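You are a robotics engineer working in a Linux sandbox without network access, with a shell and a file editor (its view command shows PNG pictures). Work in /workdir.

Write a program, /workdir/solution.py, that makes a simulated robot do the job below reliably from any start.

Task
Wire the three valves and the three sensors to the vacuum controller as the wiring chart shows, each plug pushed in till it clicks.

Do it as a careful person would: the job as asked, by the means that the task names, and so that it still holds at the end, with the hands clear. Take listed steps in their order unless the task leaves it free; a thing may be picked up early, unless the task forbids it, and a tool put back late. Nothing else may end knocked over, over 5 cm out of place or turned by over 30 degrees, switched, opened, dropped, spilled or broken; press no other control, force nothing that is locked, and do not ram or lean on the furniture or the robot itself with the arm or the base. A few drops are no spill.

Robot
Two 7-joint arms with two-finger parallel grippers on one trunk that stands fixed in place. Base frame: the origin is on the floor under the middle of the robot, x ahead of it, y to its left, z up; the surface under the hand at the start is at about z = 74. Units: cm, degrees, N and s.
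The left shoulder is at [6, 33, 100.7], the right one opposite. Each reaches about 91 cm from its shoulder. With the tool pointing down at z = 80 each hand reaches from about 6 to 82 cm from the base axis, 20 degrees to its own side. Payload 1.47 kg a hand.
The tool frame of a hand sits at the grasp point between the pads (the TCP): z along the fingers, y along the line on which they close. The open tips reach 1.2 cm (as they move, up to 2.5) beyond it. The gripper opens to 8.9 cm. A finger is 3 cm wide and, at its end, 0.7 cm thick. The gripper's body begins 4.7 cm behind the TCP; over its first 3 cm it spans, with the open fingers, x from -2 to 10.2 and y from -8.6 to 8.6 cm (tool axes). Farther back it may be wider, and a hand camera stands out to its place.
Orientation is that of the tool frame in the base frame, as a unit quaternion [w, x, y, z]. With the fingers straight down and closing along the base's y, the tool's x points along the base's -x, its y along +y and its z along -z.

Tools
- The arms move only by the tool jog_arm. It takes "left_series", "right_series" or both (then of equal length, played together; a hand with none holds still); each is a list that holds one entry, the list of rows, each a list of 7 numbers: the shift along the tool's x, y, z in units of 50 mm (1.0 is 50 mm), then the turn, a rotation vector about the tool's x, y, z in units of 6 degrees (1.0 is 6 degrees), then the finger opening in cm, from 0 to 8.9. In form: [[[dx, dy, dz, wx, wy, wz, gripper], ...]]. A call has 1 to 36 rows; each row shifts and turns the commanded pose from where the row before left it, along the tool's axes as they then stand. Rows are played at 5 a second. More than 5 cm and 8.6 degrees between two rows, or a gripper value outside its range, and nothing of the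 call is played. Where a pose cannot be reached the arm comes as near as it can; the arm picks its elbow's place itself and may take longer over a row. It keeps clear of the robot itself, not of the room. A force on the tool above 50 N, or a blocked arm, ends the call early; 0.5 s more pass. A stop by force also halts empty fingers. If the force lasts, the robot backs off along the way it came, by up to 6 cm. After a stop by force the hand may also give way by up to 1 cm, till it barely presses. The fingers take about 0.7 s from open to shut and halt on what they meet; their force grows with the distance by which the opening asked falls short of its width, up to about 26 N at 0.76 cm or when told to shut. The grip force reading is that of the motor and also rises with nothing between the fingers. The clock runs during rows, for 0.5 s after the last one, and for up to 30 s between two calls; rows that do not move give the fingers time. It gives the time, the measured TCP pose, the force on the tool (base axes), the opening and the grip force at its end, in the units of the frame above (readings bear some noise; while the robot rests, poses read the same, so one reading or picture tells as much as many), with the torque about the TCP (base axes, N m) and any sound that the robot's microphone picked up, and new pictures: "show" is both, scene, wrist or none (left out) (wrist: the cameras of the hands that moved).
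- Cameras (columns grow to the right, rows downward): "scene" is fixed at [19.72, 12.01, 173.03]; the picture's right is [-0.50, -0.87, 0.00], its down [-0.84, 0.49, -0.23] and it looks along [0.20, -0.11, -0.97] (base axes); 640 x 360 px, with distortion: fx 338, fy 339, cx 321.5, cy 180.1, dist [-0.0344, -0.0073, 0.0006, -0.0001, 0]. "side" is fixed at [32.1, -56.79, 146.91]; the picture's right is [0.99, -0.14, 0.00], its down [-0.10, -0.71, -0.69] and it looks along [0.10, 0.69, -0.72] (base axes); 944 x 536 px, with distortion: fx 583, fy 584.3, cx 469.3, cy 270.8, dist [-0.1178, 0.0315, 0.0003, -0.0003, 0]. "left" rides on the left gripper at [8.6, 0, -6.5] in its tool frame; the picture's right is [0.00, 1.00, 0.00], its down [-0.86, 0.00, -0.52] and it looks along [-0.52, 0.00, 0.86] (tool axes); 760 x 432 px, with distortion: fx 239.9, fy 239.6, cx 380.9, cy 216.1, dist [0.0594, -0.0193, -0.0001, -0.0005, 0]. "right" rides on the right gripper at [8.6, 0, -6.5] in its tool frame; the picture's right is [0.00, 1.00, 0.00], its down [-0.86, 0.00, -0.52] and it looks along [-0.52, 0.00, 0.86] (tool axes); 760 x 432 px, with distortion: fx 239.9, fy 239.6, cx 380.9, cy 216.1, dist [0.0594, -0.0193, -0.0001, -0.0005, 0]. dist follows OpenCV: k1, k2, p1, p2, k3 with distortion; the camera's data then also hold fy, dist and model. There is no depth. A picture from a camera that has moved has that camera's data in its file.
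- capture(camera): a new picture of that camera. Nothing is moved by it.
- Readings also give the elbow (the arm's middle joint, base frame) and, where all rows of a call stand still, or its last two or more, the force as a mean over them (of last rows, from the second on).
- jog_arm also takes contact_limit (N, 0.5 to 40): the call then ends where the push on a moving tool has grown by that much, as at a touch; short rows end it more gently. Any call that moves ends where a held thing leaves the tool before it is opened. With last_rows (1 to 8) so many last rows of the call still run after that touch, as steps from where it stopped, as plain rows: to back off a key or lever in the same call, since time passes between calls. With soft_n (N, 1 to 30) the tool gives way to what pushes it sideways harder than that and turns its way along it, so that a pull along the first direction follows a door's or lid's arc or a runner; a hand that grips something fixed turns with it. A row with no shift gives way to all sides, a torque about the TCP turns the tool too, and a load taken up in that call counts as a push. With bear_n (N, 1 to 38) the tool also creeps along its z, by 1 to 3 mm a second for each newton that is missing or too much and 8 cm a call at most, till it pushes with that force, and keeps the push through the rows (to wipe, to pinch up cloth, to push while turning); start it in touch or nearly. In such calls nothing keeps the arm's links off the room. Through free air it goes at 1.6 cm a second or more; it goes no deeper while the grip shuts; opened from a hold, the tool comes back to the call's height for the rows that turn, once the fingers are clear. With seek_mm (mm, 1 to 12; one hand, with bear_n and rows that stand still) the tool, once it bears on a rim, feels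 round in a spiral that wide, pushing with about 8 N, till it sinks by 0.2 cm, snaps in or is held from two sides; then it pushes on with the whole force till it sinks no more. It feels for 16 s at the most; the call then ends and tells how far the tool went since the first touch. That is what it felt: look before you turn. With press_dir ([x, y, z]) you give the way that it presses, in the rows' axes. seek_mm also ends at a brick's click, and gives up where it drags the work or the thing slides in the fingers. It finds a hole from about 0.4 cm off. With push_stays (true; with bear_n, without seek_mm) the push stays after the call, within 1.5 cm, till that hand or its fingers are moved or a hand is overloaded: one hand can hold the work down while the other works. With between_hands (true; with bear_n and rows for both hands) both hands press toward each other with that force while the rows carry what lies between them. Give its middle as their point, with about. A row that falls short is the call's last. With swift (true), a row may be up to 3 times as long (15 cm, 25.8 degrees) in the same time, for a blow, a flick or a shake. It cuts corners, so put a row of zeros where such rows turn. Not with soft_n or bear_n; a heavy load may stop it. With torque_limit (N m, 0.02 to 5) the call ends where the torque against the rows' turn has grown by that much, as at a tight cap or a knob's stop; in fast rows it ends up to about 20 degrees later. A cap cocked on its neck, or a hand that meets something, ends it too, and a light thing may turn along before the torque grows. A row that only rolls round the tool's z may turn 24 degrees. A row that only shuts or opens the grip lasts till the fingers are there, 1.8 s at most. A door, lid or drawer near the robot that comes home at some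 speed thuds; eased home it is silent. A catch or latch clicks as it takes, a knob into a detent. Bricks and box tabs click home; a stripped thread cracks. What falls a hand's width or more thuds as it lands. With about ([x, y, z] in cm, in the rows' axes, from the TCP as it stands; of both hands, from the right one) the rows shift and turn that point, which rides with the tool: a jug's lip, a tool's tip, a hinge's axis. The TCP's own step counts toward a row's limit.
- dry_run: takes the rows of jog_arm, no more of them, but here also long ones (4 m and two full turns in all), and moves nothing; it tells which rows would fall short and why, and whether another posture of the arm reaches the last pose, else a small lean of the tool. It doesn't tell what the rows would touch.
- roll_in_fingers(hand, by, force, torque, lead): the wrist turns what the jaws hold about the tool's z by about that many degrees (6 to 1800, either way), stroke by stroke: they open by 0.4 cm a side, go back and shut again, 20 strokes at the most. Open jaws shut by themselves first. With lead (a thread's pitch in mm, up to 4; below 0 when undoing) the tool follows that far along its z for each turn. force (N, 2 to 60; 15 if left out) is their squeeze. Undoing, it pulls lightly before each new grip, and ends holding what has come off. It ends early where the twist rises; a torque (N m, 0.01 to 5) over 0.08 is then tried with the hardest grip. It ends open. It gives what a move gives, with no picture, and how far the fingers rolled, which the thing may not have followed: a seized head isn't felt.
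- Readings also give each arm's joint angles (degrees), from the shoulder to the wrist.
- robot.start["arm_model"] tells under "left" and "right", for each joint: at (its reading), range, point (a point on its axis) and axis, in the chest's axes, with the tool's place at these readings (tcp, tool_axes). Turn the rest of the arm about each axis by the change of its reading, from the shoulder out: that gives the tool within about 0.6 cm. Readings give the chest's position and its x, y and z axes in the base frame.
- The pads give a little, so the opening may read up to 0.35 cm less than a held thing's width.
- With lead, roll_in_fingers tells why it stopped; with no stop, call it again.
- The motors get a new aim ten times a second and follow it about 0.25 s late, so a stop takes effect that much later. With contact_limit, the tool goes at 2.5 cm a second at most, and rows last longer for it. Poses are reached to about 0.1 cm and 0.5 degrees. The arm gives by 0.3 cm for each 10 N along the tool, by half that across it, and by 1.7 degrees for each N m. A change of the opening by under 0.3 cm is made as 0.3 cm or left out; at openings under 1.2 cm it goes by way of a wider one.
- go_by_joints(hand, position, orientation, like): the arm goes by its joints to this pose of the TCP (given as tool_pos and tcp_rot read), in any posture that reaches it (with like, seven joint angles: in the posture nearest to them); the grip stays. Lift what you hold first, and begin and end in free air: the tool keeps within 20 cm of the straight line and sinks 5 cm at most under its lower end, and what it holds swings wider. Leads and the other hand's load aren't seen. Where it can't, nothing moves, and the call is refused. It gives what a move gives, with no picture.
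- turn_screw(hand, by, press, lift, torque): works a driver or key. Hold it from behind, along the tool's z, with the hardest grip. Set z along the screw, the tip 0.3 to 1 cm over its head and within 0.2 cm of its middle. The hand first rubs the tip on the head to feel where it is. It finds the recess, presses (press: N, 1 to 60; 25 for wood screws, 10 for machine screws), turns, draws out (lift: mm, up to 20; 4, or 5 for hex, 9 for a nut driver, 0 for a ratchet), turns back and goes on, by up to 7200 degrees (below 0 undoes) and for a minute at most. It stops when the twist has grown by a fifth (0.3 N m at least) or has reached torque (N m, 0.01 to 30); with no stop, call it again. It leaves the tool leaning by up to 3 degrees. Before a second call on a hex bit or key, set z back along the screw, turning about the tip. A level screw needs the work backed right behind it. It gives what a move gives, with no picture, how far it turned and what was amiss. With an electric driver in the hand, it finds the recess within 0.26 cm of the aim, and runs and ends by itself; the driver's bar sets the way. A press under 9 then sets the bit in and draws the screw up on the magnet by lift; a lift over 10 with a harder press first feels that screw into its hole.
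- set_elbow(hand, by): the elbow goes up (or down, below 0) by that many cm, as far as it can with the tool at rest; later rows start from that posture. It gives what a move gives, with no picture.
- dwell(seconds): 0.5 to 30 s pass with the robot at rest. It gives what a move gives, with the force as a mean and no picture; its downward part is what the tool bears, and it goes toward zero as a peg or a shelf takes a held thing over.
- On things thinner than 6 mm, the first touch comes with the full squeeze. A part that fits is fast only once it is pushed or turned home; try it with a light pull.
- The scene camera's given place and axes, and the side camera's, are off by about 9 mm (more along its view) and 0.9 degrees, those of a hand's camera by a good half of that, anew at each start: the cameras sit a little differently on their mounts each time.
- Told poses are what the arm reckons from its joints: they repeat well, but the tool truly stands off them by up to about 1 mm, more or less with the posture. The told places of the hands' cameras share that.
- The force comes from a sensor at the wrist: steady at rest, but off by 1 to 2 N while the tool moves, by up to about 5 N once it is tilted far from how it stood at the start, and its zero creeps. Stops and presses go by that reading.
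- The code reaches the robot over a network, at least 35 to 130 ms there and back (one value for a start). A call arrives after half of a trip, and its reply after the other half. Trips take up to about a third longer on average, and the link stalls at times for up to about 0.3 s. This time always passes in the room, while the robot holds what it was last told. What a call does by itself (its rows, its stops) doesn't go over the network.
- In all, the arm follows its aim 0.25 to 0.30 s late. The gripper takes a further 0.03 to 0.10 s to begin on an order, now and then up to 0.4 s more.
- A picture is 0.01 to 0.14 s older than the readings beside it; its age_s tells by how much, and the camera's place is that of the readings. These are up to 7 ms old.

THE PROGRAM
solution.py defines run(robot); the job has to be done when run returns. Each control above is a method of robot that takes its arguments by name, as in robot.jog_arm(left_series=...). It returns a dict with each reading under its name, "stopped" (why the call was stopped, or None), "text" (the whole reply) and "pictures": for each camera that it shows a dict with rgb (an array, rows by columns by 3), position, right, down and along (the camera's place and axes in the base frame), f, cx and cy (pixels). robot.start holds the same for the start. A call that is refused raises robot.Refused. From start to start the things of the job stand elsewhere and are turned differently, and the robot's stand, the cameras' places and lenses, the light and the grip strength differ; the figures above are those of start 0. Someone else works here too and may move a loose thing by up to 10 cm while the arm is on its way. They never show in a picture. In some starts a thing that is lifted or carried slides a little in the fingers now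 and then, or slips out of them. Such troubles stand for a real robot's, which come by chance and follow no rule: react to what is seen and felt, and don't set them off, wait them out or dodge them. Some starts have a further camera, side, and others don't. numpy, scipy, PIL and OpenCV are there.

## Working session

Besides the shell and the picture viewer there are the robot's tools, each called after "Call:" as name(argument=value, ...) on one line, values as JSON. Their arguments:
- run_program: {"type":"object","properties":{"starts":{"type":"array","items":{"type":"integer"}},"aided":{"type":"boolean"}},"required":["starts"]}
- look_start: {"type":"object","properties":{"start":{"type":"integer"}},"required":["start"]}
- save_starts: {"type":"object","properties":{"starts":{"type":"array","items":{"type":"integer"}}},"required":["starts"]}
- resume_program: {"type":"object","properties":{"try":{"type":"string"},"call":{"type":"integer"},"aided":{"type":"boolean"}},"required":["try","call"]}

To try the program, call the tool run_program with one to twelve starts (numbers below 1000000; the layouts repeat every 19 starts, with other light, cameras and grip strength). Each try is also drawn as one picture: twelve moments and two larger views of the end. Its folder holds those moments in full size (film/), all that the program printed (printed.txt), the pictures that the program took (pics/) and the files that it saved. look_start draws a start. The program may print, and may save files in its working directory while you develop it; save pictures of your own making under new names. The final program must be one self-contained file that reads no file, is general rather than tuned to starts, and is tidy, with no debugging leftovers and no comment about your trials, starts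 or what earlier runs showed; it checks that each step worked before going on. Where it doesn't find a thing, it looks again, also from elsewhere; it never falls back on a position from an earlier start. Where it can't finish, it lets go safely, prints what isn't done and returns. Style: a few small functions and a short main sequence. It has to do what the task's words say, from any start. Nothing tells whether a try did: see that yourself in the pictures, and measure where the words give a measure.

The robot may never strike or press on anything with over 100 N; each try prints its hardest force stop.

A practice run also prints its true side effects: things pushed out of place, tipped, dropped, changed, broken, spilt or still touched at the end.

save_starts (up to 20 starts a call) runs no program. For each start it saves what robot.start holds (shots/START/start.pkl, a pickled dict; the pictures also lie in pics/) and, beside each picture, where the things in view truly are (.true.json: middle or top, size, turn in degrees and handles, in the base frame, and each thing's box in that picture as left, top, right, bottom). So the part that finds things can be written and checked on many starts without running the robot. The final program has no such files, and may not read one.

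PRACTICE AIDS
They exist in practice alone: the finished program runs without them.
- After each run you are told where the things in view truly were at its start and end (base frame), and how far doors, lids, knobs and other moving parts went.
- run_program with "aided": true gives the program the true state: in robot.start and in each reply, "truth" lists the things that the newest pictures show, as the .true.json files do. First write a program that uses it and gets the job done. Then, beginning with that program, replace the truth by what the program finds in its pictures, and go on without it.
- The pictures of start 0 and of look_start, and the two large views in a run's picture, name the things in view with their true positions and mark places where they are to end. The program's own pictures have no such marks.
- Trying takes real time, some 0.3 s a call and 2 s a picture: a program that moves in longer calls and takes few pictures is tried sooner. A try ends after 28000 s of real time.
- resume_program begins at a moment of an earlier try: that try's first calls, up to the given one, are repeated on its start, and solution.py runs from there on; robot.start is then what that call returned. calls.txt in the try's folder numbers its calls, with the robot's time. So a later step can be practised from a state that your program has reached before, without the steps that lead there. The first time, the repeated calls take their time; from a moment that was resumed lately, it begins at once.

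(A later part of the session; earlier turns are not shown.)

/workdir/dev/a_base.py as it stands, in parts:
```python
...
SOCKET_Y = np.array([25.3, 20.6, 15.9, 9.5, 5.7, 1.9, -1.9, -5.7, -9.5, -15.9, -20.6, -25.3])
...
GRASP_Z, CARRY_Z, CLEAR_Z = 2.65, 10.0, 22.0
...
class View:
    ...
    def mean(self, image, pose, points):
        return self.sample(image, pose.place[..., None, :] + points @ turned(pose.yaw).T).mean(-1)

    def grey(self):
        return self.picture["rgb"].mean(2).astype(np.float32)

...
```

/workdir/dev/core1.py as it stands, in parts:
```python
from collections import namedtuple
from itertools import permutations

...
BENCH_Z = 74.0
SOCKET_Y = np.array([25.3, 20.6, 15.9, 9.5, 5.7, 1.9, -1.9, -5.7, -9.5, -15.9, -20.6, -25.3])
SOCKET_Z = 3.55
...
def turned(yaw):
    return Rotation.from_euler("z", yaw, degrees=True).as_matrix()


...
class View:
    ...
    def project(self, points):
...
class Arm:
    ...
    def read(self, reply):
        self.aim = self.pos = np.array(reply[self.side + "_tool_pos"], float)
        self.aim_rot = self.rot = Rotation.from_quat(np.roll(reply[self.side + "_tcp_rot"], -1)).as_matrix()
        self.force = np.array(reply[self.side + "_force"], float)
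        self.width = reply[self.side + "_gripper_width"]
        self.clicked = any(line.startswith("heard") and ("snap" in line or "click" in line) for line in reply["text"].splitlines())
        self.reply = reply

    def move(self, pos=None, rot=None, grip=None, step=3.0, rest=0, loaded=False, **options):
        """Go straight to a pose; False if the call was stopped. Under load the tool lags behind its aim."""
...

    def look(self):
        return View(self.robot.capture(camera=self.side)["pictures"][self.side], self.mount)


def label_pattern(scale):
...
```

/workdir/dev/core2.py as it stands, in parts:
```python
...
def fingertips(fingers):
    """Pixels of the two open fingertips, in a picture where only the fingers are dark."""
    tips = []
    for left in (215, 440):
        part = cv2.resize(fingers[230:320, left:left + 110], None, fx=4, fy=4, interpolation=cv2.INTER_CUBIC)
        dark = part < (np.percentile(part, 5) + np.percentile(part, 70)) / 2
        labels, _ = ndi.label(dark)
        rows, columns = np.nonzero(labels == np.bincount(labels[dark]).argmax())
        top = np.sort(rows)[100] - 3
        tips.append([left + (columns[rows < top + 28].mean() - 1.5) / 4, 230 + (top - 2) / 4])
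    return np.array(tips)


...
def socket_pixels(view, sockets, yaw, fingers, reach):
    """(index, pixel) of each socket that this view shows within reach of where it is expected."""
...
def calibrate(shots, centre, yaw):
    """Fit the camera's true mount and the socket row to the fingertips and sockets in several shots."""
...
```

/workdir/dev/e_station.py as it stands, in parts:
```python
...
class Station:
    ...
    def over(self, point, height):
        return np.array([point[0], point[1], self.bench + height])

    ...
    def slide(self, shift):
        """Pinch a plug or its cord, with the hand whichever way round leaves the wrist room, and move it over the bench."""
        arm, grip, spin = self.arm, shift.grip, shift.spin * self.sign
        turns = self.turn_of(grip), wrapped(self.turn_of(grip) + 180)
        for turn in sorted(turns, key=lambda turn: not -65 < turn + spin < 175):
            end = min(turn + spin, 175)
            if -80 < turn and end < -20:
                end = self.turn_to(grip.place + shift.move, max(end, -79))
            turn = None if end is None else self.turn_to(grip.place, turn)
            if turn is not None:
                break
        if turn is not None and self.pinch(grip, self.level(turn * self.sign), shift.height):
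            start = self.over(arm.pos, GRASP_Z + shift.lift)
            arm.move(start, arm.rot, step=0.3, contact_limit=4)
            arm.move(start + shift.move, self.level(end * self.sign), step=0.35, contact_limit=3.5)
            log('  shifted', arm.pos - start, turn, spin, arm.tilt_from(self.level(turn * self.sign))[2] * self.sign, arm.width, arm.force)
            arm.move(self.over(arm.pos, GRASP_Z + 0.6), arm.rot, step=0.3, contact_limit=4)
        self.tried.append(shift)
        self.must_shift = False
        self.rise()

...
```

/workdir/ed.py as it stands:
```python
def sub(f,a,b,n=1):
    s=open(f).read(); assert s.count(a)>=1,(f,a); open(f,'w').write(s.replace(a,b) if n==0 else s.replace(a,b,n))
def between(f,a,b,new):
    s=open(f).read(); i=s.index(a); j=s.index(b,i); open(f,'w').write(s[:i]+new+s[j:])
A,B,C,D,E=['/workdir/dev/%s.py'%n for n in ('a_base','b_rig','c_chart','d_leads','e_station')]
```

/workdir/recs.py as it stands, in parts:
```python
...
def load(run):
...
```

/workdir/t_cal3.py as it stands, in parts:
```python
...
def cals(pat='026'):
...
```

View /workdir/v/z.png

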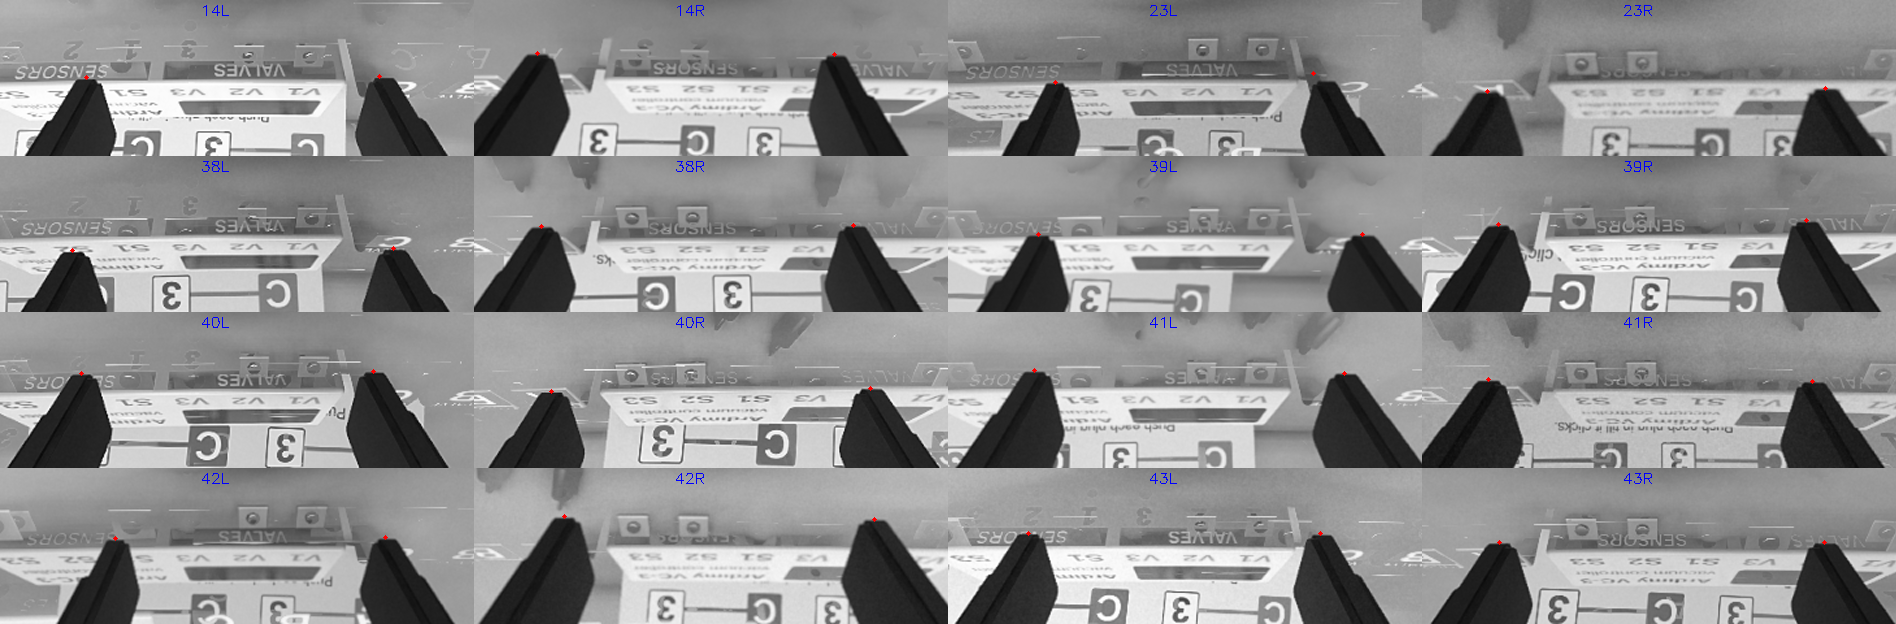

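```bash
cd /workdir; cat > t_cal4.py <<'E'
exec(open('t_cal3.py').read().split("if __name__")[0])
want=sys.argv[1:]
ims=[]
for name,P,tips,row in cals():
    if name not in want: continue
    fingers=np.max([View(p,np.zeros(6)).grey() for p in P],0)
    mount,r,S=calibrate(P,tips,row)
    print(name,mount,r.place,r.yaw,'dy',(S-r.place)[:,1]-SOCKET_Y, 'tips',(View(P[-1],mount).project(tips)-fingertips(fingers)).ravel())
    for p in P:
        v=View(p,mount)
        print('   ',[(i,tuple((px-v.project(S[i])).round(1).tolist())) for i,px in socket_pixels(v,S,r.yaw,fingers,0.3)])
E
python3 t_cal4.py 41L 14L 14R 38R 43R 39L
```

```text
14L [ 0.16 -0.24 -0.26 -0.19 -0.34  0.41] [63.15 -3.92 77.67] 0.05689555458695962 dy [-0.04 -0.04 -0.09  0.01  0.02 -0.02 -0.06 -0.05 -0.05  0.13  0.12  0.12] tips [-0.09  0.23  0.1  -0.32]
    [(0, (0.4, -0.1)), (1, (0.3, -0.2)), (2, (0.7, -0.2)), (3, (0.7, -0.2)), (4, (0.5, -0.2)), (5, (0.9, -0.2)), (6, (1.2, -0.3)), (7, (1.1, -0.3)), (8, (1.1, -0.4)), (9, (0.1, -0.4)), (10, (0.1, -0.5)), (11, (0.1, -0.5))]
    [(1, (0.3, 0.6)), (2, (0.6, 0.6)), (3, (0.5, 0.5)), (5, (0.7, 0.4)), (6, (1.1, 0.4)), (7, (0.9, 0.4))]
    [(0, (0.7, 0.0)), (1, (0.4, 0.0)), (3, (0.4, -0.0)), (4, (-0.0, 0.1))]
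    [(0, (-1.5, -0.8)), (2, (-1.9, -0.2)), (3, (-3.0, 0.4)), (5, (-4.2, 0.9)), (6, (-4.4, 1.2)), (7, (-5.0, 1.4))]
    [(1, (-0.9, -0.3)), (2, (0.1, -0.2)), (3, (-0.1, -0.3)), (4, (-0.3, -0.3)), (5, (0.2, -0.3)), (7, (-0.0, -0.3)), (8, (-0.6, -0.3))]
14R [ 0.56  0.33 -0.17 -0.49  0.17 -0.37] [63.18 -4.02 77.54] 0.015223545467624253 dy [-0.18 -0.2  -0.19  0.01  0.04  0.05  0.03  0.01  0.03  0.13  0.08  0.11] tips [ 0.01 -0.36 -0.01  0.32]
    [(0, (-0.2, 0.4)), (1, (-0.2, 0.3)), (2, (-0.2, 0.3)), (3, (-1.2, 0.1)), (4, (-1.4, 0.1)), (5, (-1.5, 0.1)), (6, (-1.2, 0.0)), (7, (-0.8, -0.1)), (8, (-1.0, -0.1)), (9, (-0.8, -0.2)), (10, (-0.3, -0.3)), (11, (-0.5, -0.3))]
    [(3, (-0.0, 0.0)), (4, (-0.5, 0.0)), (5, (-0.7, -0.1)), (6, (-0.6, -0.1)), (9, (-0.6, -0.1)), (10, (-0.2, -0.1)), (11, (-0.6, -0.1))]
    [(6, (0.0, 1.5)), (7, (0.1, 1.5)), (8, (-0.4, 1.4)), (10, (-0.5, 1.4)), (11, (-1.3, 1.2))]
    [(4, (3.0, -0.9)), (5, (2.6, -0.9)), (6, (2.4, -0.8)), (8, (1.8, -0.8)), (9, (1.6, -0.7)), (11, (2.0, -0.7))]
    [(3, (0.6, 0.2)), (4, (-0.1, 0.1)), (6, (-0.1, 0.0)), (7, (0.3, -0.2)), (8, (-0.0, -0.1)), (10, (1.0, -0.2)), (11, (0.7, -0.2))]
38R [ 0.15 -0.12  0.37 -0.96  0.4   0.  ] [53.32  6.02 77.54] -0.08942204272780083 dy [-0.03 -0.07 -0.11  0.08  0.11  0.02  0.02 -0.01 -0.03 -0.    0.01  0.01] tips [ 0.1  -0.01 -0.11  0.03]
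    [(0, (-0.0, 0.4)), (1, (-0.1, 0.5)), (2, (-0.1, 0.3)), (3, (-1.7, 0.3)), (4, (-2.3, 0.4)), (5, (-1.5, 0.4)), (6, (-1.6, 0.4)), (7, (-1.2, 0.4)), (8, (-1.1, 0.4)), (9, (-0.4, 0.5)), (10, (-0.4, 0.5)), (11, (-0.3, 0.5))]
    [(3, (-0.5, -0.7)), (4, (-1.2, -0.6)), (5, (-0.5, -0.7)), (6, (-0.8, -0.7)), (9, (0.0, -0.7)), (10, (-0.2, -0.7)), (11, (-0.1, -0.7))]
    [(6, (0.1, 0.1)), (7, (-0.0, 0.2)), (8, (-0.1, 0.2)), (9, (-0.4, 0.1)), (10, (-0.6, -0.1)), (11, (-0.9, 0.0))]
    [(4, (0.9, 0.6)), (5, (1.5, 0.6)), (6, (0.5, 0.5)), (8, (0.1, 0.4)), (9, (0.7, 0.3)), (11, (0.1, 0.2))]
    [(3, (2.3, -0.4)), (4, (0.6, -0.4)), (6, (0.5, -0.6)), (7, (0.6, -0.5)), (8, (0.5, -0.6)), (10, (1.5, -0.6)), (11, (1.4, -0.4))]
39L [-0.56  0.05  0.71  0.16  0.11  0.07] [58.23  0.98 77.54] -0.000681423295265416 dy [-0.05 -0.06 -0.05  0.02  0.    0.    0.   -0.01 -0.01  0.06  0.05  0.03] tips [ 0.07  0.18 -0.06 -0.17]
    [(0, (-0.3, 0.4)), (1, (-0.2, 0.3)), (2, (-0.4, 0.4)), (3, (-0.1, 0.3)), (4, (0.0, 0.3)), (5, (0.0, 0.2)), (6, (-0.1, 0.3)), (7, (0.0, 0.2)), (8, (-0.1, 0.2)), (9, (0.1, 0.2)), (10, (0.0, 0.2)), (11, (0.0, 0.2))]
    [(0, (0.3, -0.4)), (1, (0.4, -0.2)), (2, (0.2, -0.2)), (3, (0.5, -0.3)), (5, (0.5, -0.2)), (6, (0.5, -0.2)), (7, (0.7, -0.3)), (8, (0.7, -0.3))]
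    [(0, (-0.1, 0.2)), (1, (0.0, 0.1)), (3, (-0.2, 0.2)), (4, (-0.1, 0.2)), (5, (-0.3, 0.2))]
    [(0, (0.5, 0.2)), (2, (0.0, 0.3)), (3, (0.1, 0.2)), (5, (-0.1, 0.3)), (6, (-0.3, 0.3)), (7, (-0.5, 0.4))]
    [(0, (-0.4, -0.5)), (1, (-0.1, -0.5)), (3, (-0.1, -0.5)), (4, (0.1, -0.4)), (5, (0.0, -0.4)), (7, (0.0, -0.4)), (8, (-0.3, -0.4))]
41L [-0.4   0.31  0.36 -0.54  0.46 -0.41] [58.24  0.76 77.83] 0.21146914682947832 dy [-0.1  -0.05 -0.06  0.06  0.07  0.03 -0.04 -0.04 -0.06  0.1   0.07  0.02] tips [-0.05 -0.18  0.05  0.09]
    [(0, (-1.0, -0.4)), (1, (-0.9, -0.4)), (2, (-0.2, -0.4)), (3, (-0.1, -0.3)), (4, (-0.1, -0.3)), (5, (0.4, -0.3)), (6, (1.2, -0.2)), (7, (1.2, -0.1)), (8, (1.1, -0.1)), (9, (0.1, -0.0)), (10, (0.1, -0.0)), (11, (0.0, 0.0))]
    [(1, (-0.5, 0.0)), (2, (-0.2, 0.1)), (3, (-0.3, 0.2)), (5, (-0.1, 0.1)), (6, (0.4, 0.1)), (7, (0.3, 0.1)), (8, (0.0, 0.1))]
    [(0, (0.7, -0.1)), (1, (0.4, -0.2)), (2, (0.9, -0.3)), (3, (0.6, -0.5)), (4, (0.2, -0.6)), (5, (0.5, -0.6))]
    [(0, (-0.8, -0.0)), (2, (-0.5, 0.0)), (3, (-1.0, -0.0)), (5, (-1.4, -0.1)), (6, (-1.0, -0.1)), (7, (-1.8, -0.1))]
    [(0, (0.7, 0.4)), (1, (0.4, 0.3)), (3, (0.5, 0.4)), (4, (-0.0, 0.5)), (5, (0.3, 0.4)), (7, (0.2, 0.4)), (8, (-0.6, 0.5))]
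43R [-0.14 -0.05  0.69  0.17 -0.23 -0.03] [53.26 -4.14 77.53] -0.45281740931570225 dy [-0.11 -0.13 -0.15  0.02  0.03  0.02 -0.   -0.03 -0.01  0.09  0.11  0.14] tips [ 0.03 -0.17 -0.03  0.17]
    [(0, (-0.1, 0.2)), (1, (-0.1, 0.1)), (2, (-0.1, 0.1)), (3, (-1.1, 0.2)), (4, (-1.2, 0.2)), (5, (-1.1, 0.2)), (6, (-0.8, 0.1)), (7, (-0.5, 0.1)), (8, (-0.6, 0.1)), (9, (-0.6, 0.1)), (10, (-0.6, 0.1)), (11, (-0.8, 0.1))]
    [(4, (0.2, -0.1)), (5, (0.2, -0.2)), (6, (0.3, -0.2)), (8, (0.3, -0.2)), (9, (0.3, -0.1)), (10, (0.3, -0.2)), (11, (0.3, -0.3))]
    [(6, (-0.4, 0.8)), (7, (-0.2, 0.7)), (8, (-0.4, 0.7)), (9, (-0.2, 0.6)), (10, (-0.2, 0.5)), (11, (-0.4, 0.6))]
    [(4, (0.5, 0.0)), (5, (0.4, 0.0)), (6, (0.6, 0.0)), (8, (0.4, -0.1)), (9, (0.5, 0.0)), (11, (0.4, -0.1))]
    [(3, (0.6, -0.5)), (4, (-0.0, -0.5)), (6, (0.1, -0.6)), (7, (0.5, -0.5)), (8, (0.2, -0.5)), (10, (0.5, -0.5)), (11, (0.4, -0.6))]
```

```bash
cd /workdir; cat > t_cal5.py <<'E'
exec(open('t_cal3.py').read().split("if __name__")[0])
SOCKET_Y = np.array([25.2, 20.5, 15.8, 9.5, 5.7, 1.9, -1.9, -5.7, -9.5, -15.8, -20.5, -25.2])
def fingertips(fingers):
    tips = []
    for left in (215, 440):
        part = cv2.resize(fingers[230:320, left:left + 110], None, fx=4, fy=4, interpolation=cv2.INTER_CUBIC)
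        dark = part < 0.7*np.percentile(part, 5) + 0.3*np.percentile(part, 70)
        labels, _ = ndi.label(dark)
        rows, columns = np.nonzero(labels == np.bincount(labels[dark]).argmax())
        top = np.sort(rows)[100] - 3
        tips.append([left + (columns[rows < top + 28].mean() - 1.5) / 4, 230 + (top - 2) / 4])
    return np.array(tips)
def cal2(pictures, tip_places, row, sf=1e-4, sp=1e-4, sdy=0.3, wt=3, sm=5, sc=1e-4):
    fingers = np.max([View(picture, np.zeros(6)).grey() for picture in pictures], 0)
    tips = fingertips(fingers)
    def sockets(q): return q[6:9] + np.outer(SOCKET_Y + q[10:22], turned(q[9]) @ Y)
    def views(q):
        out=[]
        for k,p in enumerate(pictures):
            v=View(dict(p,f=p['f']*(1+q[22]*sf),fy=p['fy']*(1+q[22]*sf),cx=p['cx']+q[23]*sc,cy=p['cy']+q[24]*sc),q[:6]); out.append(v)
        return out
    def errors(q, seen):
        V=views(q)
        pixels = [view.project(sockets(q)[index]+sp*q[25+3*k:28+3*k]) - pixel for k,(view, found) in enumerate(zip(V, seen)) for index, pixel in found]
        return np.concatenate([q[:3] / sm, q[3:6], q[10:22] / sdy, q[22:], *wt * (V[-1].project(tip_places) - tips), *pixels])
    q = np.r_[np.zeros(6), row.place, row.yaw, np.zeros(12+3+15)]
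    for reach in (0.9, 0.5, 0.3):
        seen = [socket_pixels(v, sockets(q), q[9], fingers, reach) for v in views(q)]
        q = least_squares(errors, q, args=(seen,), loss="soft_l1").x
    return q,errors(q,seen)[40:].std()
D=list(cals())
print([ (n,[round(p.get('age_s',0),2) for p in P]) for n,P,t,r in D])
for kw in [{},dict(sf=0.02),dict(sp=0.1),dict(sdy=0.05),dict(sp=0.1,sdy=0.1),dict(sp=0.1,sf=0.02,sc=5)]:
    E=[]
    for name,P,tips,row in D:
        q,s=cal2(P,tips,row,**kw)
        E.append([(q[6]-48.2+2.5)%5-2.5,(q[7]-1+2.5)%5-2.5,q[8]-77.55,q[9],s,q[22]*kw.get('sf',0)*100])
    E=np.array(E); print(kw,'mean',E.mean(0),'std',E.std(0),'max',abs(E).max(0)); print('   z',E[:,2]); print('   y',E[:,1])
E
python3 t_cal5.py
```

```text
[('14L', [0.12, 0.12, 0.13, 0.13, 0.11]), ('14R', [0.12, 0.11, 0.14, 0.11, 0.13]), ('23L', [0.04, 0.04, 0.04, 0.03, 0.05]), ('23R', [0.03, 0.02, 0.05, 0.03, 0.04]), ('38L', [0.11, 0.09, 0.09, 0.08, 0.11]), ('38R', [0.1, 0.08, 0.09, 0.1, 0.1]), ('39L', [0.02, 0.04, 0.04, 0.04, 0.03]), ('39R', [0.02, 0.04, 0.03, 0.03, 0.04]), ('40L', [0.01, 0.04, 0.04, 0.02, 0.01]), ('40R', [0.02, 0.03, 0.03, 0.04, 0.05]), ('41L', [0.04, 0.05, 0.05, 0.05, 0.04]), ('41R', [0.06, 0.03, 0.04, 0.05, 0.03]), ('42L', [0.04, 0.02, 0.04, 0.05, 0.04]), ('42R', [0.03, 0.05, 0.03, 0.05, 0.03]), ('43L', [0.05, 0.04, 0.04, 0.03, 0.05]), ('43R', [0.03, 0.03, 0.05, 0.05, 0.05])]
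{} mean [-0.02 -0.04 -0.01 -0.    0.45  0.  ] std [0.06 0.07 0.08 0.13 0.25 0.  ] max [0.17 0.23 0.28 0.39 0.97 0.  ]
   z [ 0.01 -0.02  0.01  0.   -0.03 -0.02 -0.02 -0.04  0.03 -0.08  0.28 -0.07  0.03 -0.1  -0.02 -0.03]
   y [ 0.01 -0.04  0.02 -0.04 -0.07  0.   -0.01 -0.02 -0.1  -0.05 -0.23  0.07  0.05 -0.04 -0.03 -0.16]
{'sf': 0.02} mean [-0.04 -0.04  0.02 -0.    0.41 -0.62] std [0.06 0.07 0.08 0.13 0.24 0.39] max [0.18 0.23 0.29 0.39 0.94 1.6 ]
   z [ 0.02 -0.    0.02  0.03  0.02  0.03  0.01 -0.02  0.04 -0.07  0.29 -0.04  0.06 -0.07 -0.02 -0.03]
   y [ 0.   -0.04  0.01 -0.03 -0.08  0.02 -0.02 -0.01 -0.1  -0.04 -0.23  0.09  0.03 -0.03 -0.03 -0.15]
{'sp': 0.1} mean [-0.03 -0.03 -0.01  0.01  0.09  0.  ] std [0.05 0.07 0.08 0.17 0.04 0.  ] max [0.15 0.2  0.24 0.48 0.19 0.  ]
   z [ 0.03 -0.04  0.01 -0.01 -0.02 -0.04 -0.01 -0.08  0.03 -0.06  0.24 -0.06  0.03 -0.12 -0.03 -0.01]
   y [ 0.06 -0.04  0.06 -0.04  0.   -0.08  0.02 -0.   -0.06 -0.07 -0.2   0.05  0.05 -0.06 -0.02 -0.15]
{'sdy': 0.05} mean [-0.03 -0.03  0.   -0.04  0.48  0.  ] std [0.05 0.07 0.08 0.13 0.26 0.  ] max [0.12 0.21 0.28 0.44 1.02 0.  ]
   z [ 0.02 -0.03  0.02 -0.   -0.01 -0.   -0.01 -0.05  0.04 -0.07  0.28 -0.07  0.04 -0.09 -0.02 -0.04]
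   y [ 0.01  0.    0.02 -0.02 -0.03 -0.04  0.    0.03 -0.05 -0.07 -0.21  0.05  0.04 -0.05 -0.01 -0.14]
{'sp': 0.1, 'sdy': 0.1} mean [-0.03 -0.03 -0.01  0.    0.1   0.  ] std [0.05 0.07 0.07 0.16 0.04 0.  ] max [0.14 0.21 0.23 0.46 0.19 0.  ]
   z [ 0.03 -0.05  0.02 -0.01 -0.01 -0.04 -0.   -0.08  0.03 -0.05  0.23 -0.06  0.03 -0.12 -0.03 -0.03]
   y [ 0.06 -0.04  0.05 -0.02  0.02 -0.09  0.02  0.02 -0.04 -0.08 -0.21  0.04  0.06 -0.06 -0.02 -0.15]
{'sp': 0.1, 'sf': 0.02, 'sc': 5} mean [-0.04 -0.03  0.    0.01  0.09 -0.28] std [0.05 0.07 0.08 0.17 0.04 0.16] max [0.15 0.21 0.27 0.48 0.18 0.54]
   z [ 0.04 -0.03  0.02  0.01  0.01 -0.03  0.01 -0.07  0.03 -0.04  0.27 -0.04  0.04 -0.1  -0.03 -0.01]
   y [-0.01  0.03  0.04 -0.03 -0.05 -0.02  0.01  0.03 -0.06 -0.08 -0.21  0.06  0.04 -0.05 -0.01 -0.13]
```

```bash
cd /workdir; cat > /tmp/z.py <<'E'
exec(open('t_cal5.py').read().split("def cal2")[0])
ims=[]
for name,P,tips,row in cals():
    if name not in ('41L','41R','39L','23L','43R','42R'): continue
    fingers=np.max([View(p,np.zeros(6)).grey() for p in P],0)
    t=fingertips(fingers)
    for u,v in t:
        u0,v0=int(u)-20,int(v)-10
        im=cv2.cvtColor(cv2.resize(fingers[v0:v0+40,u0:u0+40],None,fx=7,fy=7,interpolation=cv2.INTER_CUBIC).clip(0,255).astype(np.uint8),cv2.COLOR_GRAY2BGR)
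        cv2.circle(im,(int((u-u0+.5)*7),int((v-v0+.5)*7)),2,(0,0,255),-1)
        cv2.putText(im,name,(5,15),0,.5,(255,0,0),1); ims.append(im)
cv2.imwrite('v/z.png',np.vstack([np.hstack(ims[i:i+6]) for i in range(0,12,6)]))
E
python3 /tmp/z.py; python3 - <<'E'
import pickle
for s in (0,3,4,5): 
    d=pickle.load(open(f'/workdir/shots/{s}/start.pkl','rb')); print(s,d['left_gripper_width'],d['right_gripper_width'],{k:d['pictures']['left'][k] for k in ('f','fy','cx','cy','dist')})
E
sed -n 1,40p runs/026_start41/log.txt | cut -c1-200
```

```text
0 8.87 8.87 {'f': 239.9, 'fy': 239.6, 'cx': 380.9, 'cy': 216.1, 'dist': array([ 0.0594, -0.0193, -0.0001, -0.0005,  0.    ])}
3 8.89 8.89 {'f': 239.9, 'fy': 239.6, 'cx': 380.9, 'cy': 216.1, 'dist': array([ 0.0594, -0.0193, -0.0001, -0.0005,  0.    ])}
4 8.87 8.87 {'f': 239.9, 'fy': 239.6, 'cx': 380.9, 'cy': 216.1, 'dist': array([ 0.0594, -0.0193, -0.0001, -0.0005,  0.    ])}
5 8.88 8.88 {'f': 239.9, 'fy': 239.6, 'cx': 380.9, 'cy': 216.1, 'dist': array([ 0.0594, -0.0193, -0.0001, -0.0005,  0.    ])}
    8 spot 0.84 ([57.8   0.75 77.55] 0)
   18 cal [-0.4   0.31  0.36 -0.54  0.46 -0.41 58.24  0.76 77.83  0.21] (12 7 6 6 7) 0.53 0.32
   24 spot 0.84 ([57.8   0.75 77.55] 0)
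   34 cal [ 0.13  0.14  0.68  0.2   0.03 -0.24 58.16  1.09 77.48 -0.06] (12 7 6 6 7) 0.42 0.24
```

View /workdir/v/z.png

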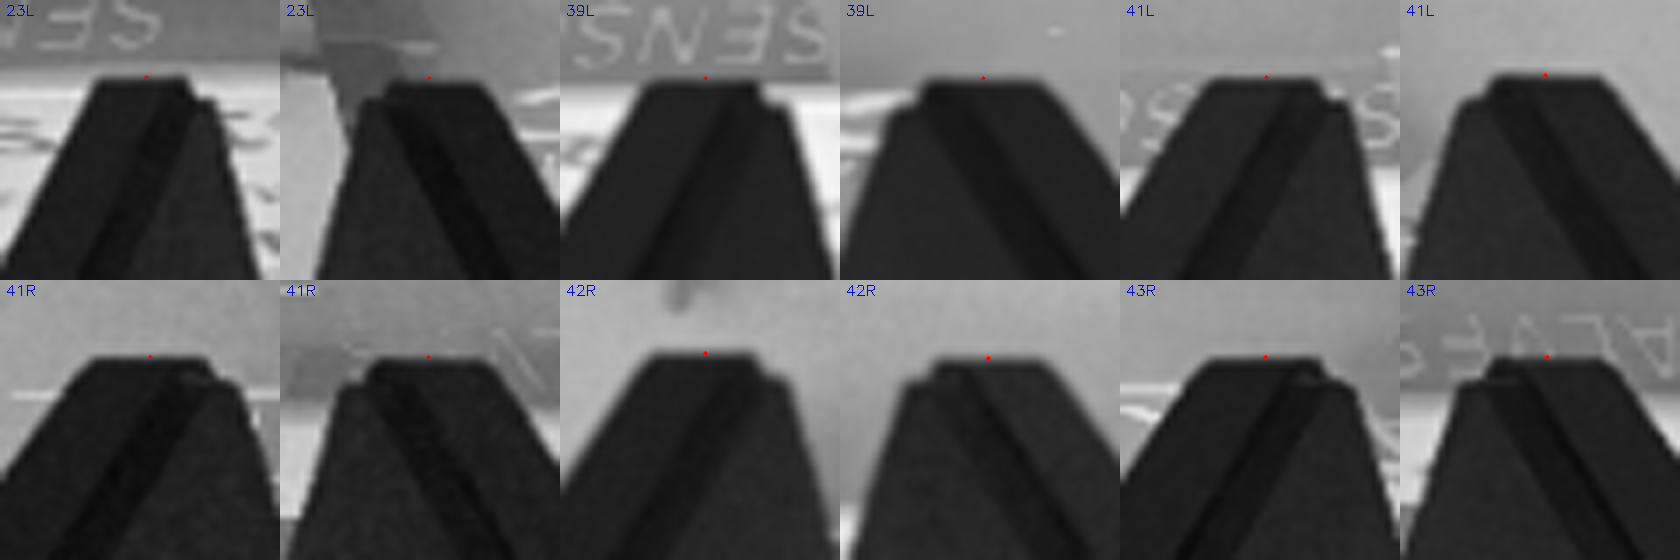

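```bash
cd /workdir; cat > /tmp/e.py <<'E'
from ed import *
sub(B,"dark = part < (np.percentile(part, 5) + np.percentile(part, 70)) / 2","dark = part < np.percentile(part, [5, 70]) @ [0.7, 0.3]")
sub(A,"[25.3, 20.6, 15.9, 9.5, 5.7, 1.9, -1.9, -5.7, -9.5, -15.9, -20.6, -25.3]","[25.2, 20.5, 15.8, 9.5, 5.7, 1.9, -1.9, -5.7, -9.5, -15.8, -20.5, -25.2]")
sub(A,'''    def look(self):
''','''    def look(self):
        """A picture from the hand's camera, once the arm has settled."""
        time.sleep(0.4)
''')
sub(A,'''from collections import namedtuple
''','''import time
from collections import namedtuple
''')
E
PYTHONPATH=. python3 /tmp/e.py; python3 recs.py 025_start30 4 1.5 crop=220,0,540,260 23 26 28 30 34 40 42 51 53 55 57 59 61 62 64 66; awk '{n=($1=="#")?$2:$1} (n>=488 && n<=522) || (n>=604 && n<=633)' runs/025_start30/log.txt | grep -v "plug score" | cut -c1-170
```

```text
  488 [061_hover] hover [-12.57  -7.38] -40 crowding [0.  0.3 0.3] pin 0.00 TRUE [0.24 0.09 0.2 ] dyaw -1 tilt 97
# 489   turn 40.41 [ 0.03 -0.25 -0.47] (16.59 -43.71 126.42)
  493   pinch [-0.05  0.01 -0.01] 
  494   width 1.27 [-0.2 -0.1  0.5]
  498   carried [ 0.04 -0.   -0.04] [-0.4 -0.1  0.4] 1.27 
  499 [062_hand] inhand -0.74 2.56 3.30 1.27 TRUE [-1.13 -0.05  1.76] yaw -90.0 tilt 97
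# 501      p [-1.33  0.02 -0.02] [-0.1 -0.1  0.2] [ 0.11  0.   -0.03] 1.27 False
# 502      p [-1.28  0.02 -0.04] [-3.7 -0.3 -0.4] [0.11 0.23 0.08] 1.27 False
# 503      p [-1.28  0.02 -0.04] [-7.2 -1.3  0.7] [-0.34  0.23  0.31] 1.27 False
# 504      p [-1.28  0.02 -0.03] [-10.8  -2.2   2.1] [-0.46  0.34  0.31] 1.27 False
# 505      p [-1.28  0.01 -0.03] [-14.3  -1.   -0.7] [-0.    0.34  0.31] 1.27 False
# 506      p [-1.28  0.03 -0.03] [-17.3  -1.2  -0.3] [-0.    0.46  0.08] 1.27 False
# 507      p [-1.28  0.03 -0.04] [-21.7  -2.7   1.6] [0.11 0.34 0.08] 1.27 False
  507   press False [-1.28  0.03 -0.04] [-21.7  -2.7   1.6] peak 21.70
# 510       stop: stopped in row 9 (right hand): it sank and bears again, or is held from two sides; the commanded pose is now the measure
# 510       > the right tool went since the first touch: [0.78, -0.11, -0.07] | stopped in row 9 (right hand): it sank and bears again, or is held from two sides; the com
  510   SEEK [-0.47 -0.04 -0.17] [-0.5  0.2  0.3] [ 0.69  2.41 -0.15] False
# 511      p [-0.5  -0.02 -0.22] [-3.9 -0.2  0.3] [ 0.34  1.15 -0.15] 1.27 False
# 512      p [-0.52 -0.01 -0.25] [-9.4 -2.   1.3] [-0.11  0.57  0.08] 1.27 False
# 513      p [-0.52  0.   -0.25] [-13.6  -2.3   1. ] [-0.46  0.57  0.31] 1.27 False
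# 514      p [-0.53 -0.02 -0.25] [-15.3   0.   -1.1] [0.11 0.23 0.2 ] 1.27 False
# 515      p [-0.52 -0.02 -0.24] [-20.5  -2.8   1.4] [-0.    0.46  0.43] 1.27 False
# 516      p [-0.37  0.   -0.2 ] [-20.7  -0.1  -0.9] [-0.23  0.23  0.2 ] 1.27 False
# 517      p [-0.28 -0.01 -0.18] [-23.6  -1.3   1.1] [ 0.   -0.11  0.08] 1.27 False
# 518       > heard: snap
# 518      p [ 0.21 -0.02 -0.14] [-18.7   0.9  -0.9] [ 0.23  0.   -0.15] 1.27 True
  518   press True [ 0.21 -0.02 -0.14] [-18.7   0.9  -0.9] peak 23.60
  521 INSERT 6 True time 1038.40
  605   pinch [ 0.02 -0.07  0.03] 
  606   width 1.27 [ 0.  -0.1  0.7]
  609   carried [-0.06 -0.   -0.05] [-0.1 -0.1  0.4] 1.27 
  610 [075_hand] inhand -0.66 2.08 2.74 1.27 TRUE [-0.92  0.01  1.88] yaw 113.0 tilt 86
# 613      p [-1.3  -0.05 -0.05] [-0.3  0.  -0.1] [-0.    0.11 -0.49] 1.27 False
# 614      p [-1.25 -0.04 -0.04] [-4.2 -0.5  1.3] [-0.11  0.23  0.2 ] 1.27 False
# 615      p [-1.25 -0.03 -0.04] [-9.  -1.7  0.7] [-0.11  0.23  0.08] 1.27 False
# 616      p [-1.23 -0.02 -0.04] [-13.8  -2.1   2.6] [-0.11  0.46  0.2 ] 1.27 False
# 617      p [-1.23 -0.03 -0.03] [-17.7  -0.8  -0.5] [-0.    0.46  0.31] 1.27 False
# 618      p [-1.22 -0.03 -0.02] [-22.6  -1.9   1.5] [-0.11  0.69  0.31] 1.27 False
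  618   press False [-1.22 -0.03 -0.02] [-22.6  -1.9   1.5] peak 22.60
# 621       stop: stopped in row 9 (right hand): it sank and bears again, or is held from two sides; the commanded pose is now the measure
# 621       > the right tool went since the first touch: [0.62, 0.06, 0.15] | stopped in row 9 (right hand): it sank and bears again, or is held from two sides; the comma
  621   SEEK [-0.54  0.03  0.22] [-0.6  0.1  0.3] [-0.23  0.92  0.43] False
# 622      p [-0.56  0.03  0.19] [-5.1 -1.4  1.1] [-0.11  0.34  0.43] 1.27 False
# 623      p [-0.52  0.05  0.2 ] [-10.5  -0.3   0.9] [-0.23  0.69  0.08] 1.27 False
# 624      p [-0.51  0.04  0.19] [-13.6  -0.8   0.1] [ 0.23  0.34 -0.03] 1.27 False
# 625      p [-0.5   0.04  0.18] [-18.8  -2.    1.6] [-0.    0.34  0.31] 1.27 False
# 626      p [-0.49  0.05  0.18] [-22.9  -1.4   1.1] [-0.34  0.46  0.31] 1.27 False
# 627      p [-0.27  0.04  0.11] [-23.2  -0.1  -2.1] [ 0.23  0.46 -0.03] 1.23 False
# 628      p [0.12 0.01 0.06] [-19.8   0.9  -3.4] [0.11 0.   0.08] 1.23 False
# 629       > heard: snap
# 629      p [0.3  0.02 0.03] [-23.4  -1.2  -1.3] [0.   0.   0.08] 1.23 True
  629   press True [0.3  0.02 0.03] [-23.4  -1.2  -1.3] peak 19.80
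  632 INSERT 10 True time 1277.20
```

View /workdir/v/z.png

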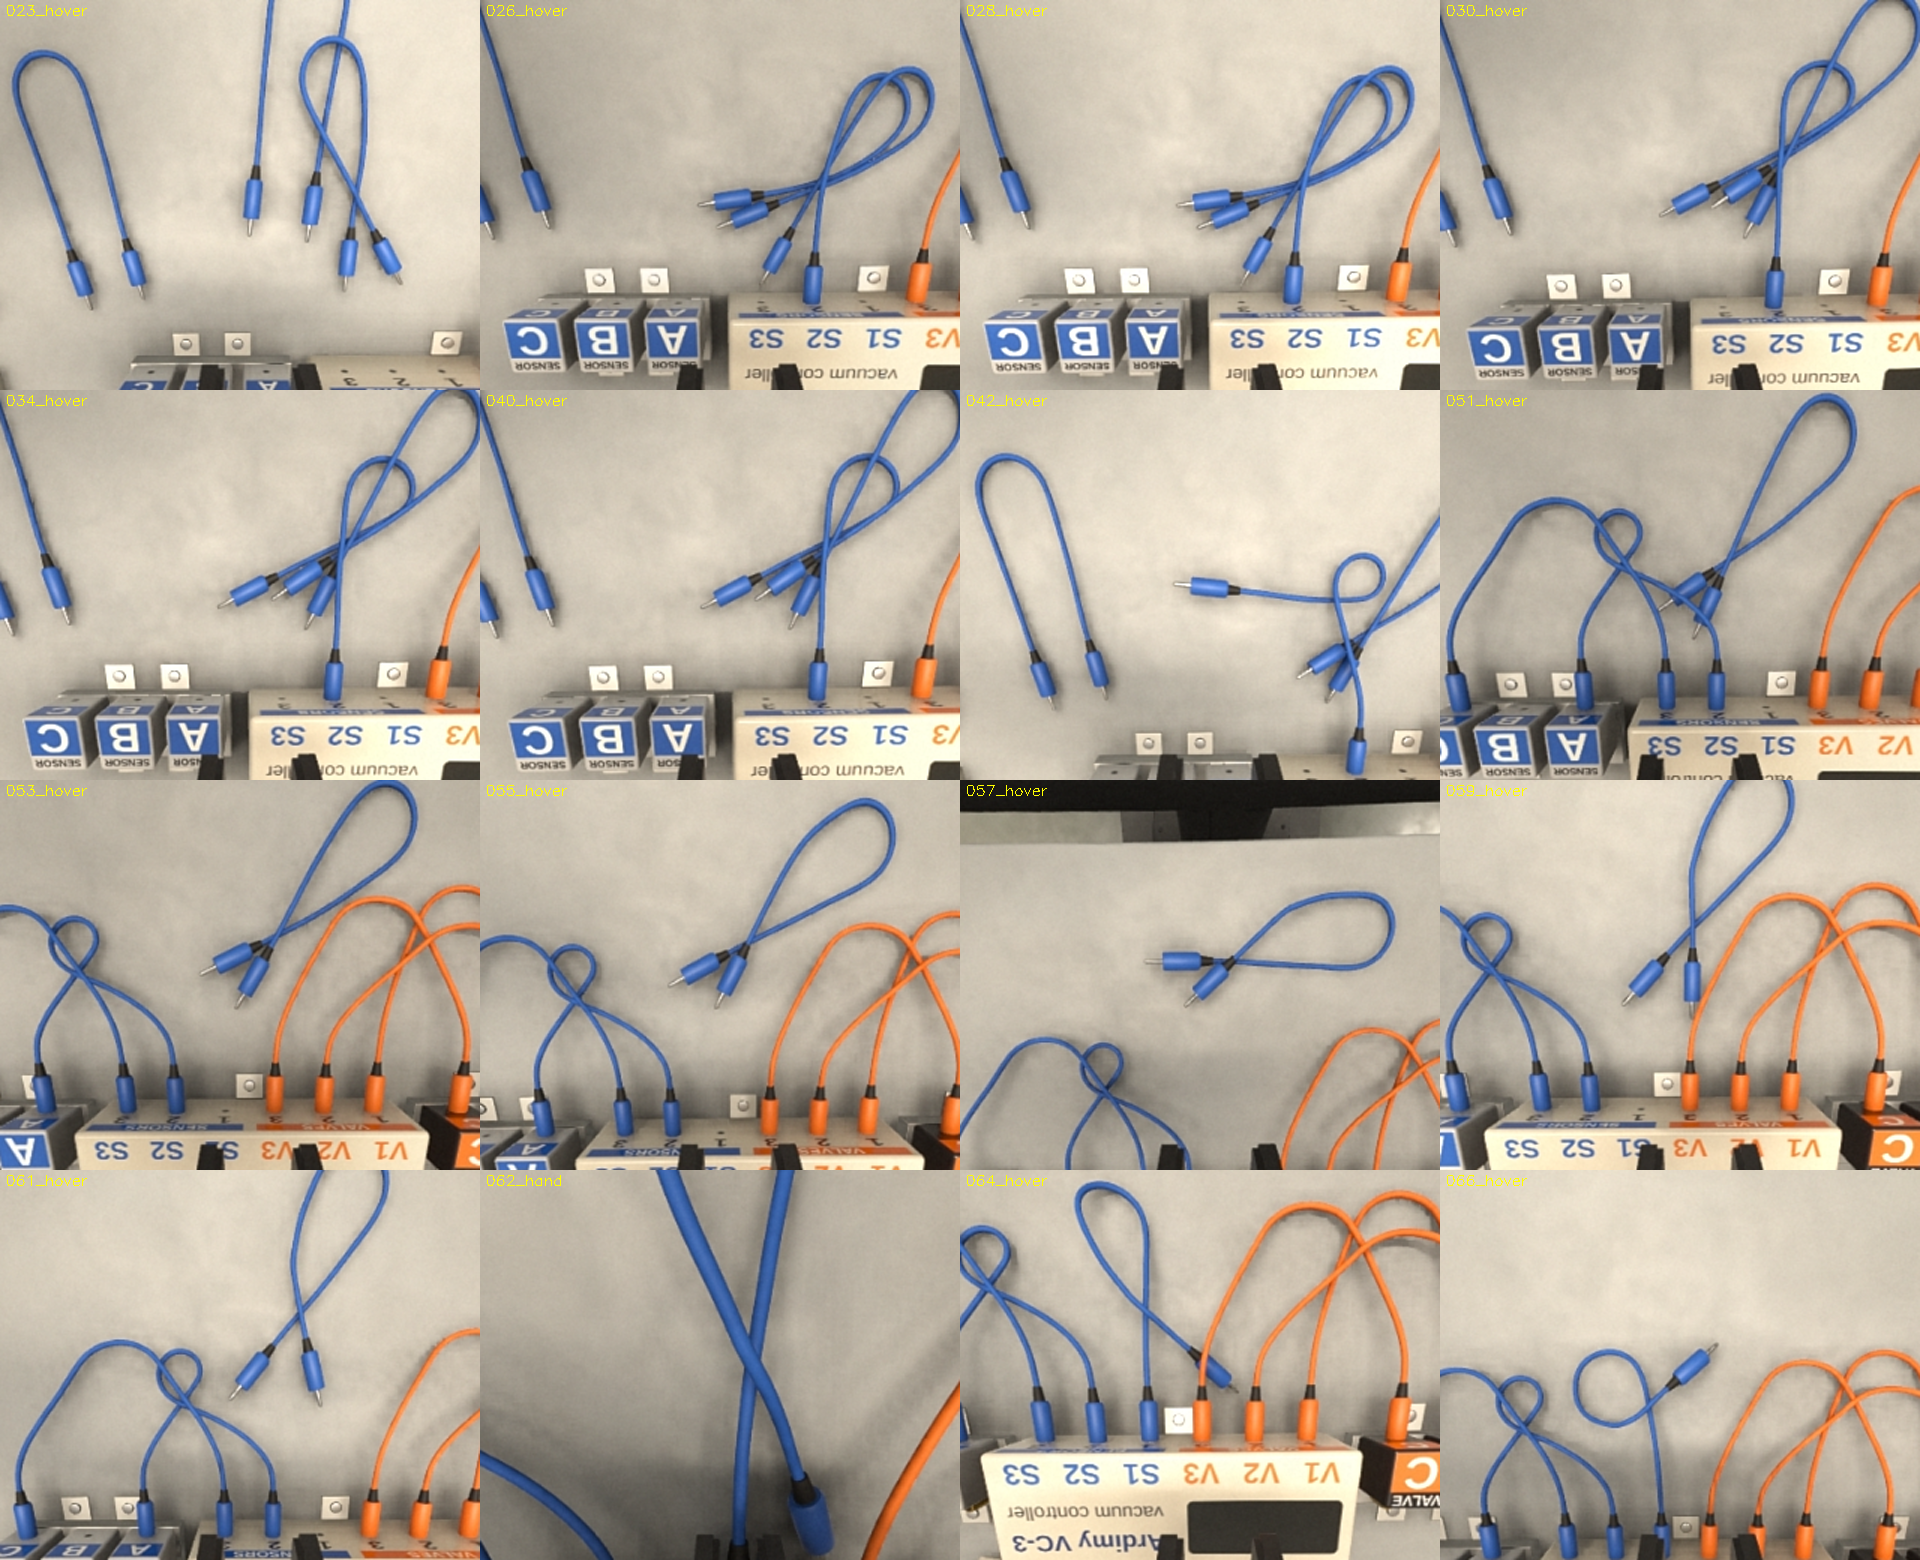

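```bash
cd /workdir; cat > /tmp/e.py <<'E'
from ed import *
sub(E,'''            arm.move(self.over(arm.pos, GRASP_Z + 0.6), arm.rot, step=0.3, contact_limit=4)
        self.tried.append(shift)
        self.must_shift = False
''','''            arm.move(self.over(arm.pos, GRASP_Z + 0.6), arm.rot, step=0.3, contact_limit=4)
            self.must_shift = False
        self.tried.append(shift)
''')
E
PYTHONPATH=. python3 /tmp/e.py; grep -h -E "STOPPED|BADHOLD|NOTHING|PUTBACK" runs/01[1-9]*/log.txt runs/02*/log.txt | wc -l;  grep -E "STOPPED|BADHOLD|NOTHING" runs/01[1-9]*/log.txt runs/02*/log.txt | sed 's/runs\///; s/\/log.txt//; s/  */ /g' | cut -c1-140; cat runs/0*/log.txt | grep -E "stop:|  > " | sed -E 's/^#? *[0-9]+ +//; s/[-0-9.]+/N/g' | cut -c1-130 | sort | uniq -c | sort -rn | head -30
```

```text
19
011_start12: 328 LIFT STOPPED [ 4.7 -1.5 -2.6] 1.27
012_start4: 173 WITHDRAW STOPPED [ 1.2 -0.2 -0.3]
012_start4: 174 LIFT STOPPED 82.06 [ 3.8 0.1 -2.4] 1.28
012_start4: 426 WITHDRAW STOPPED [ 2.1 -2. 0.5]
012_start4: 427 LIFT STOPPED 83.30 [ 2.9 -2.4 -1.6] 1.37
012_start4: 428 CARRY STOPPED [-6.37 -7.13 3.68] [ 1.2 -3.4 -1.1] 1.37
012_start4: 464 LIFT STOPPED 83.63 [ 3.1 0.9 -1.9] 1.24
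012_start6: 155 WITHDRAW STOPPED [2.7 1.5 0.4]
012_start6: 156 LIFT STOPPED 82.32 [ 2.9 2. -1.6] 1.20
012_start8: 159 WITHDRAW STOPPED [3.2 0.2 0. ]
012_start8: 160 LIFT STOPPED 81.70 [ 4.4 0.2 -1.8] 1.21
012_start8: 162 CARRY STOPPED [-0.01 -0.01 2.01] [ 0.4 -0.5 -0.5] 0.71
021_start17: 198 LIFT STOPPED 7.52 [ 3.1 2.2 -1.3] 1.22
    458 > heard: snap
    418 > stops so far: N, the hardest at N N
    186 > stops so far: N
     99 > stopped in row N (right hand): the force on the tool changed by as much as was asked; the commanded pose now lies on the row's l
     67 > stopped in row N (left hand): the force on the tool changed by as much as was asked; the commanded pose now lies on the row's li
     48 stop: stopped in row N (right hand): the force on the tool changed by as much as was asked; the commanded pose now lies on the
     24 stop: stopped in row N (left hand): the force on the tool changed by as much as was asked; the commanded pose now lies on the 
     15 stop: stopped in row N (right hand): the force on the tool changed by as much as was asked; the commanded pose now lies on th
     15 stop: stopped in row N (left hand): the force on the tool changed by as much as was asked; the commanded pose now lies on the
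     14 > heard: snap | stops so far: N, the hardest at N N
      7 > heard: snap | stops so far: N
      6 > stops so far: N, the hardest at N N | stopped in row N (right hand): the force on the tool changed by as much as was asked; the 
      3 > the left tool went since the first touch: [N, N, N] | heard: snap | stopped in row N (left hand): it sank and bears again, or is
      3 > stops so far: N, the hardest at N N | stopped in row N (right hand): the force on the tool passed its limit at N N (the readings
      2 stop: stopped in row N (right hand): it sank and bears again, or is held from two sides; the commanded pose is now the measure
      2 > the right tool went since the first touch: [N, N, N] | stopped in row N (right hand): it sank and bears again, or is held from t
      2 > the right tool went since the first touch: [N, N, N] | heard: snap | stopped in row N (right hand): it sank and bears again, or 
      2 > the left tool went since the first touch: [N, N, N]
      2 > stops so far: N, the hardest at N N | stopped in row N (left hand): the force on the tool passed its limit at N N (the readings 
      2 > heard: thud
      1 stop: stopped in row N (left hand): the force on the tool passed its limit at N N (the readings are from after the stop); the
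      1 > the left tool went since the first touch: [N, N, N] | stopped in row N (left hand): it sank and bears again, or is held from two
      1 > stops so far: N | stopped in row N (left hand): the arm was blocked; the commanded pose is now the measured one
      1 > stopped in row N (left hand): the held thing left the tool; the commanded pose is now the measured one
```

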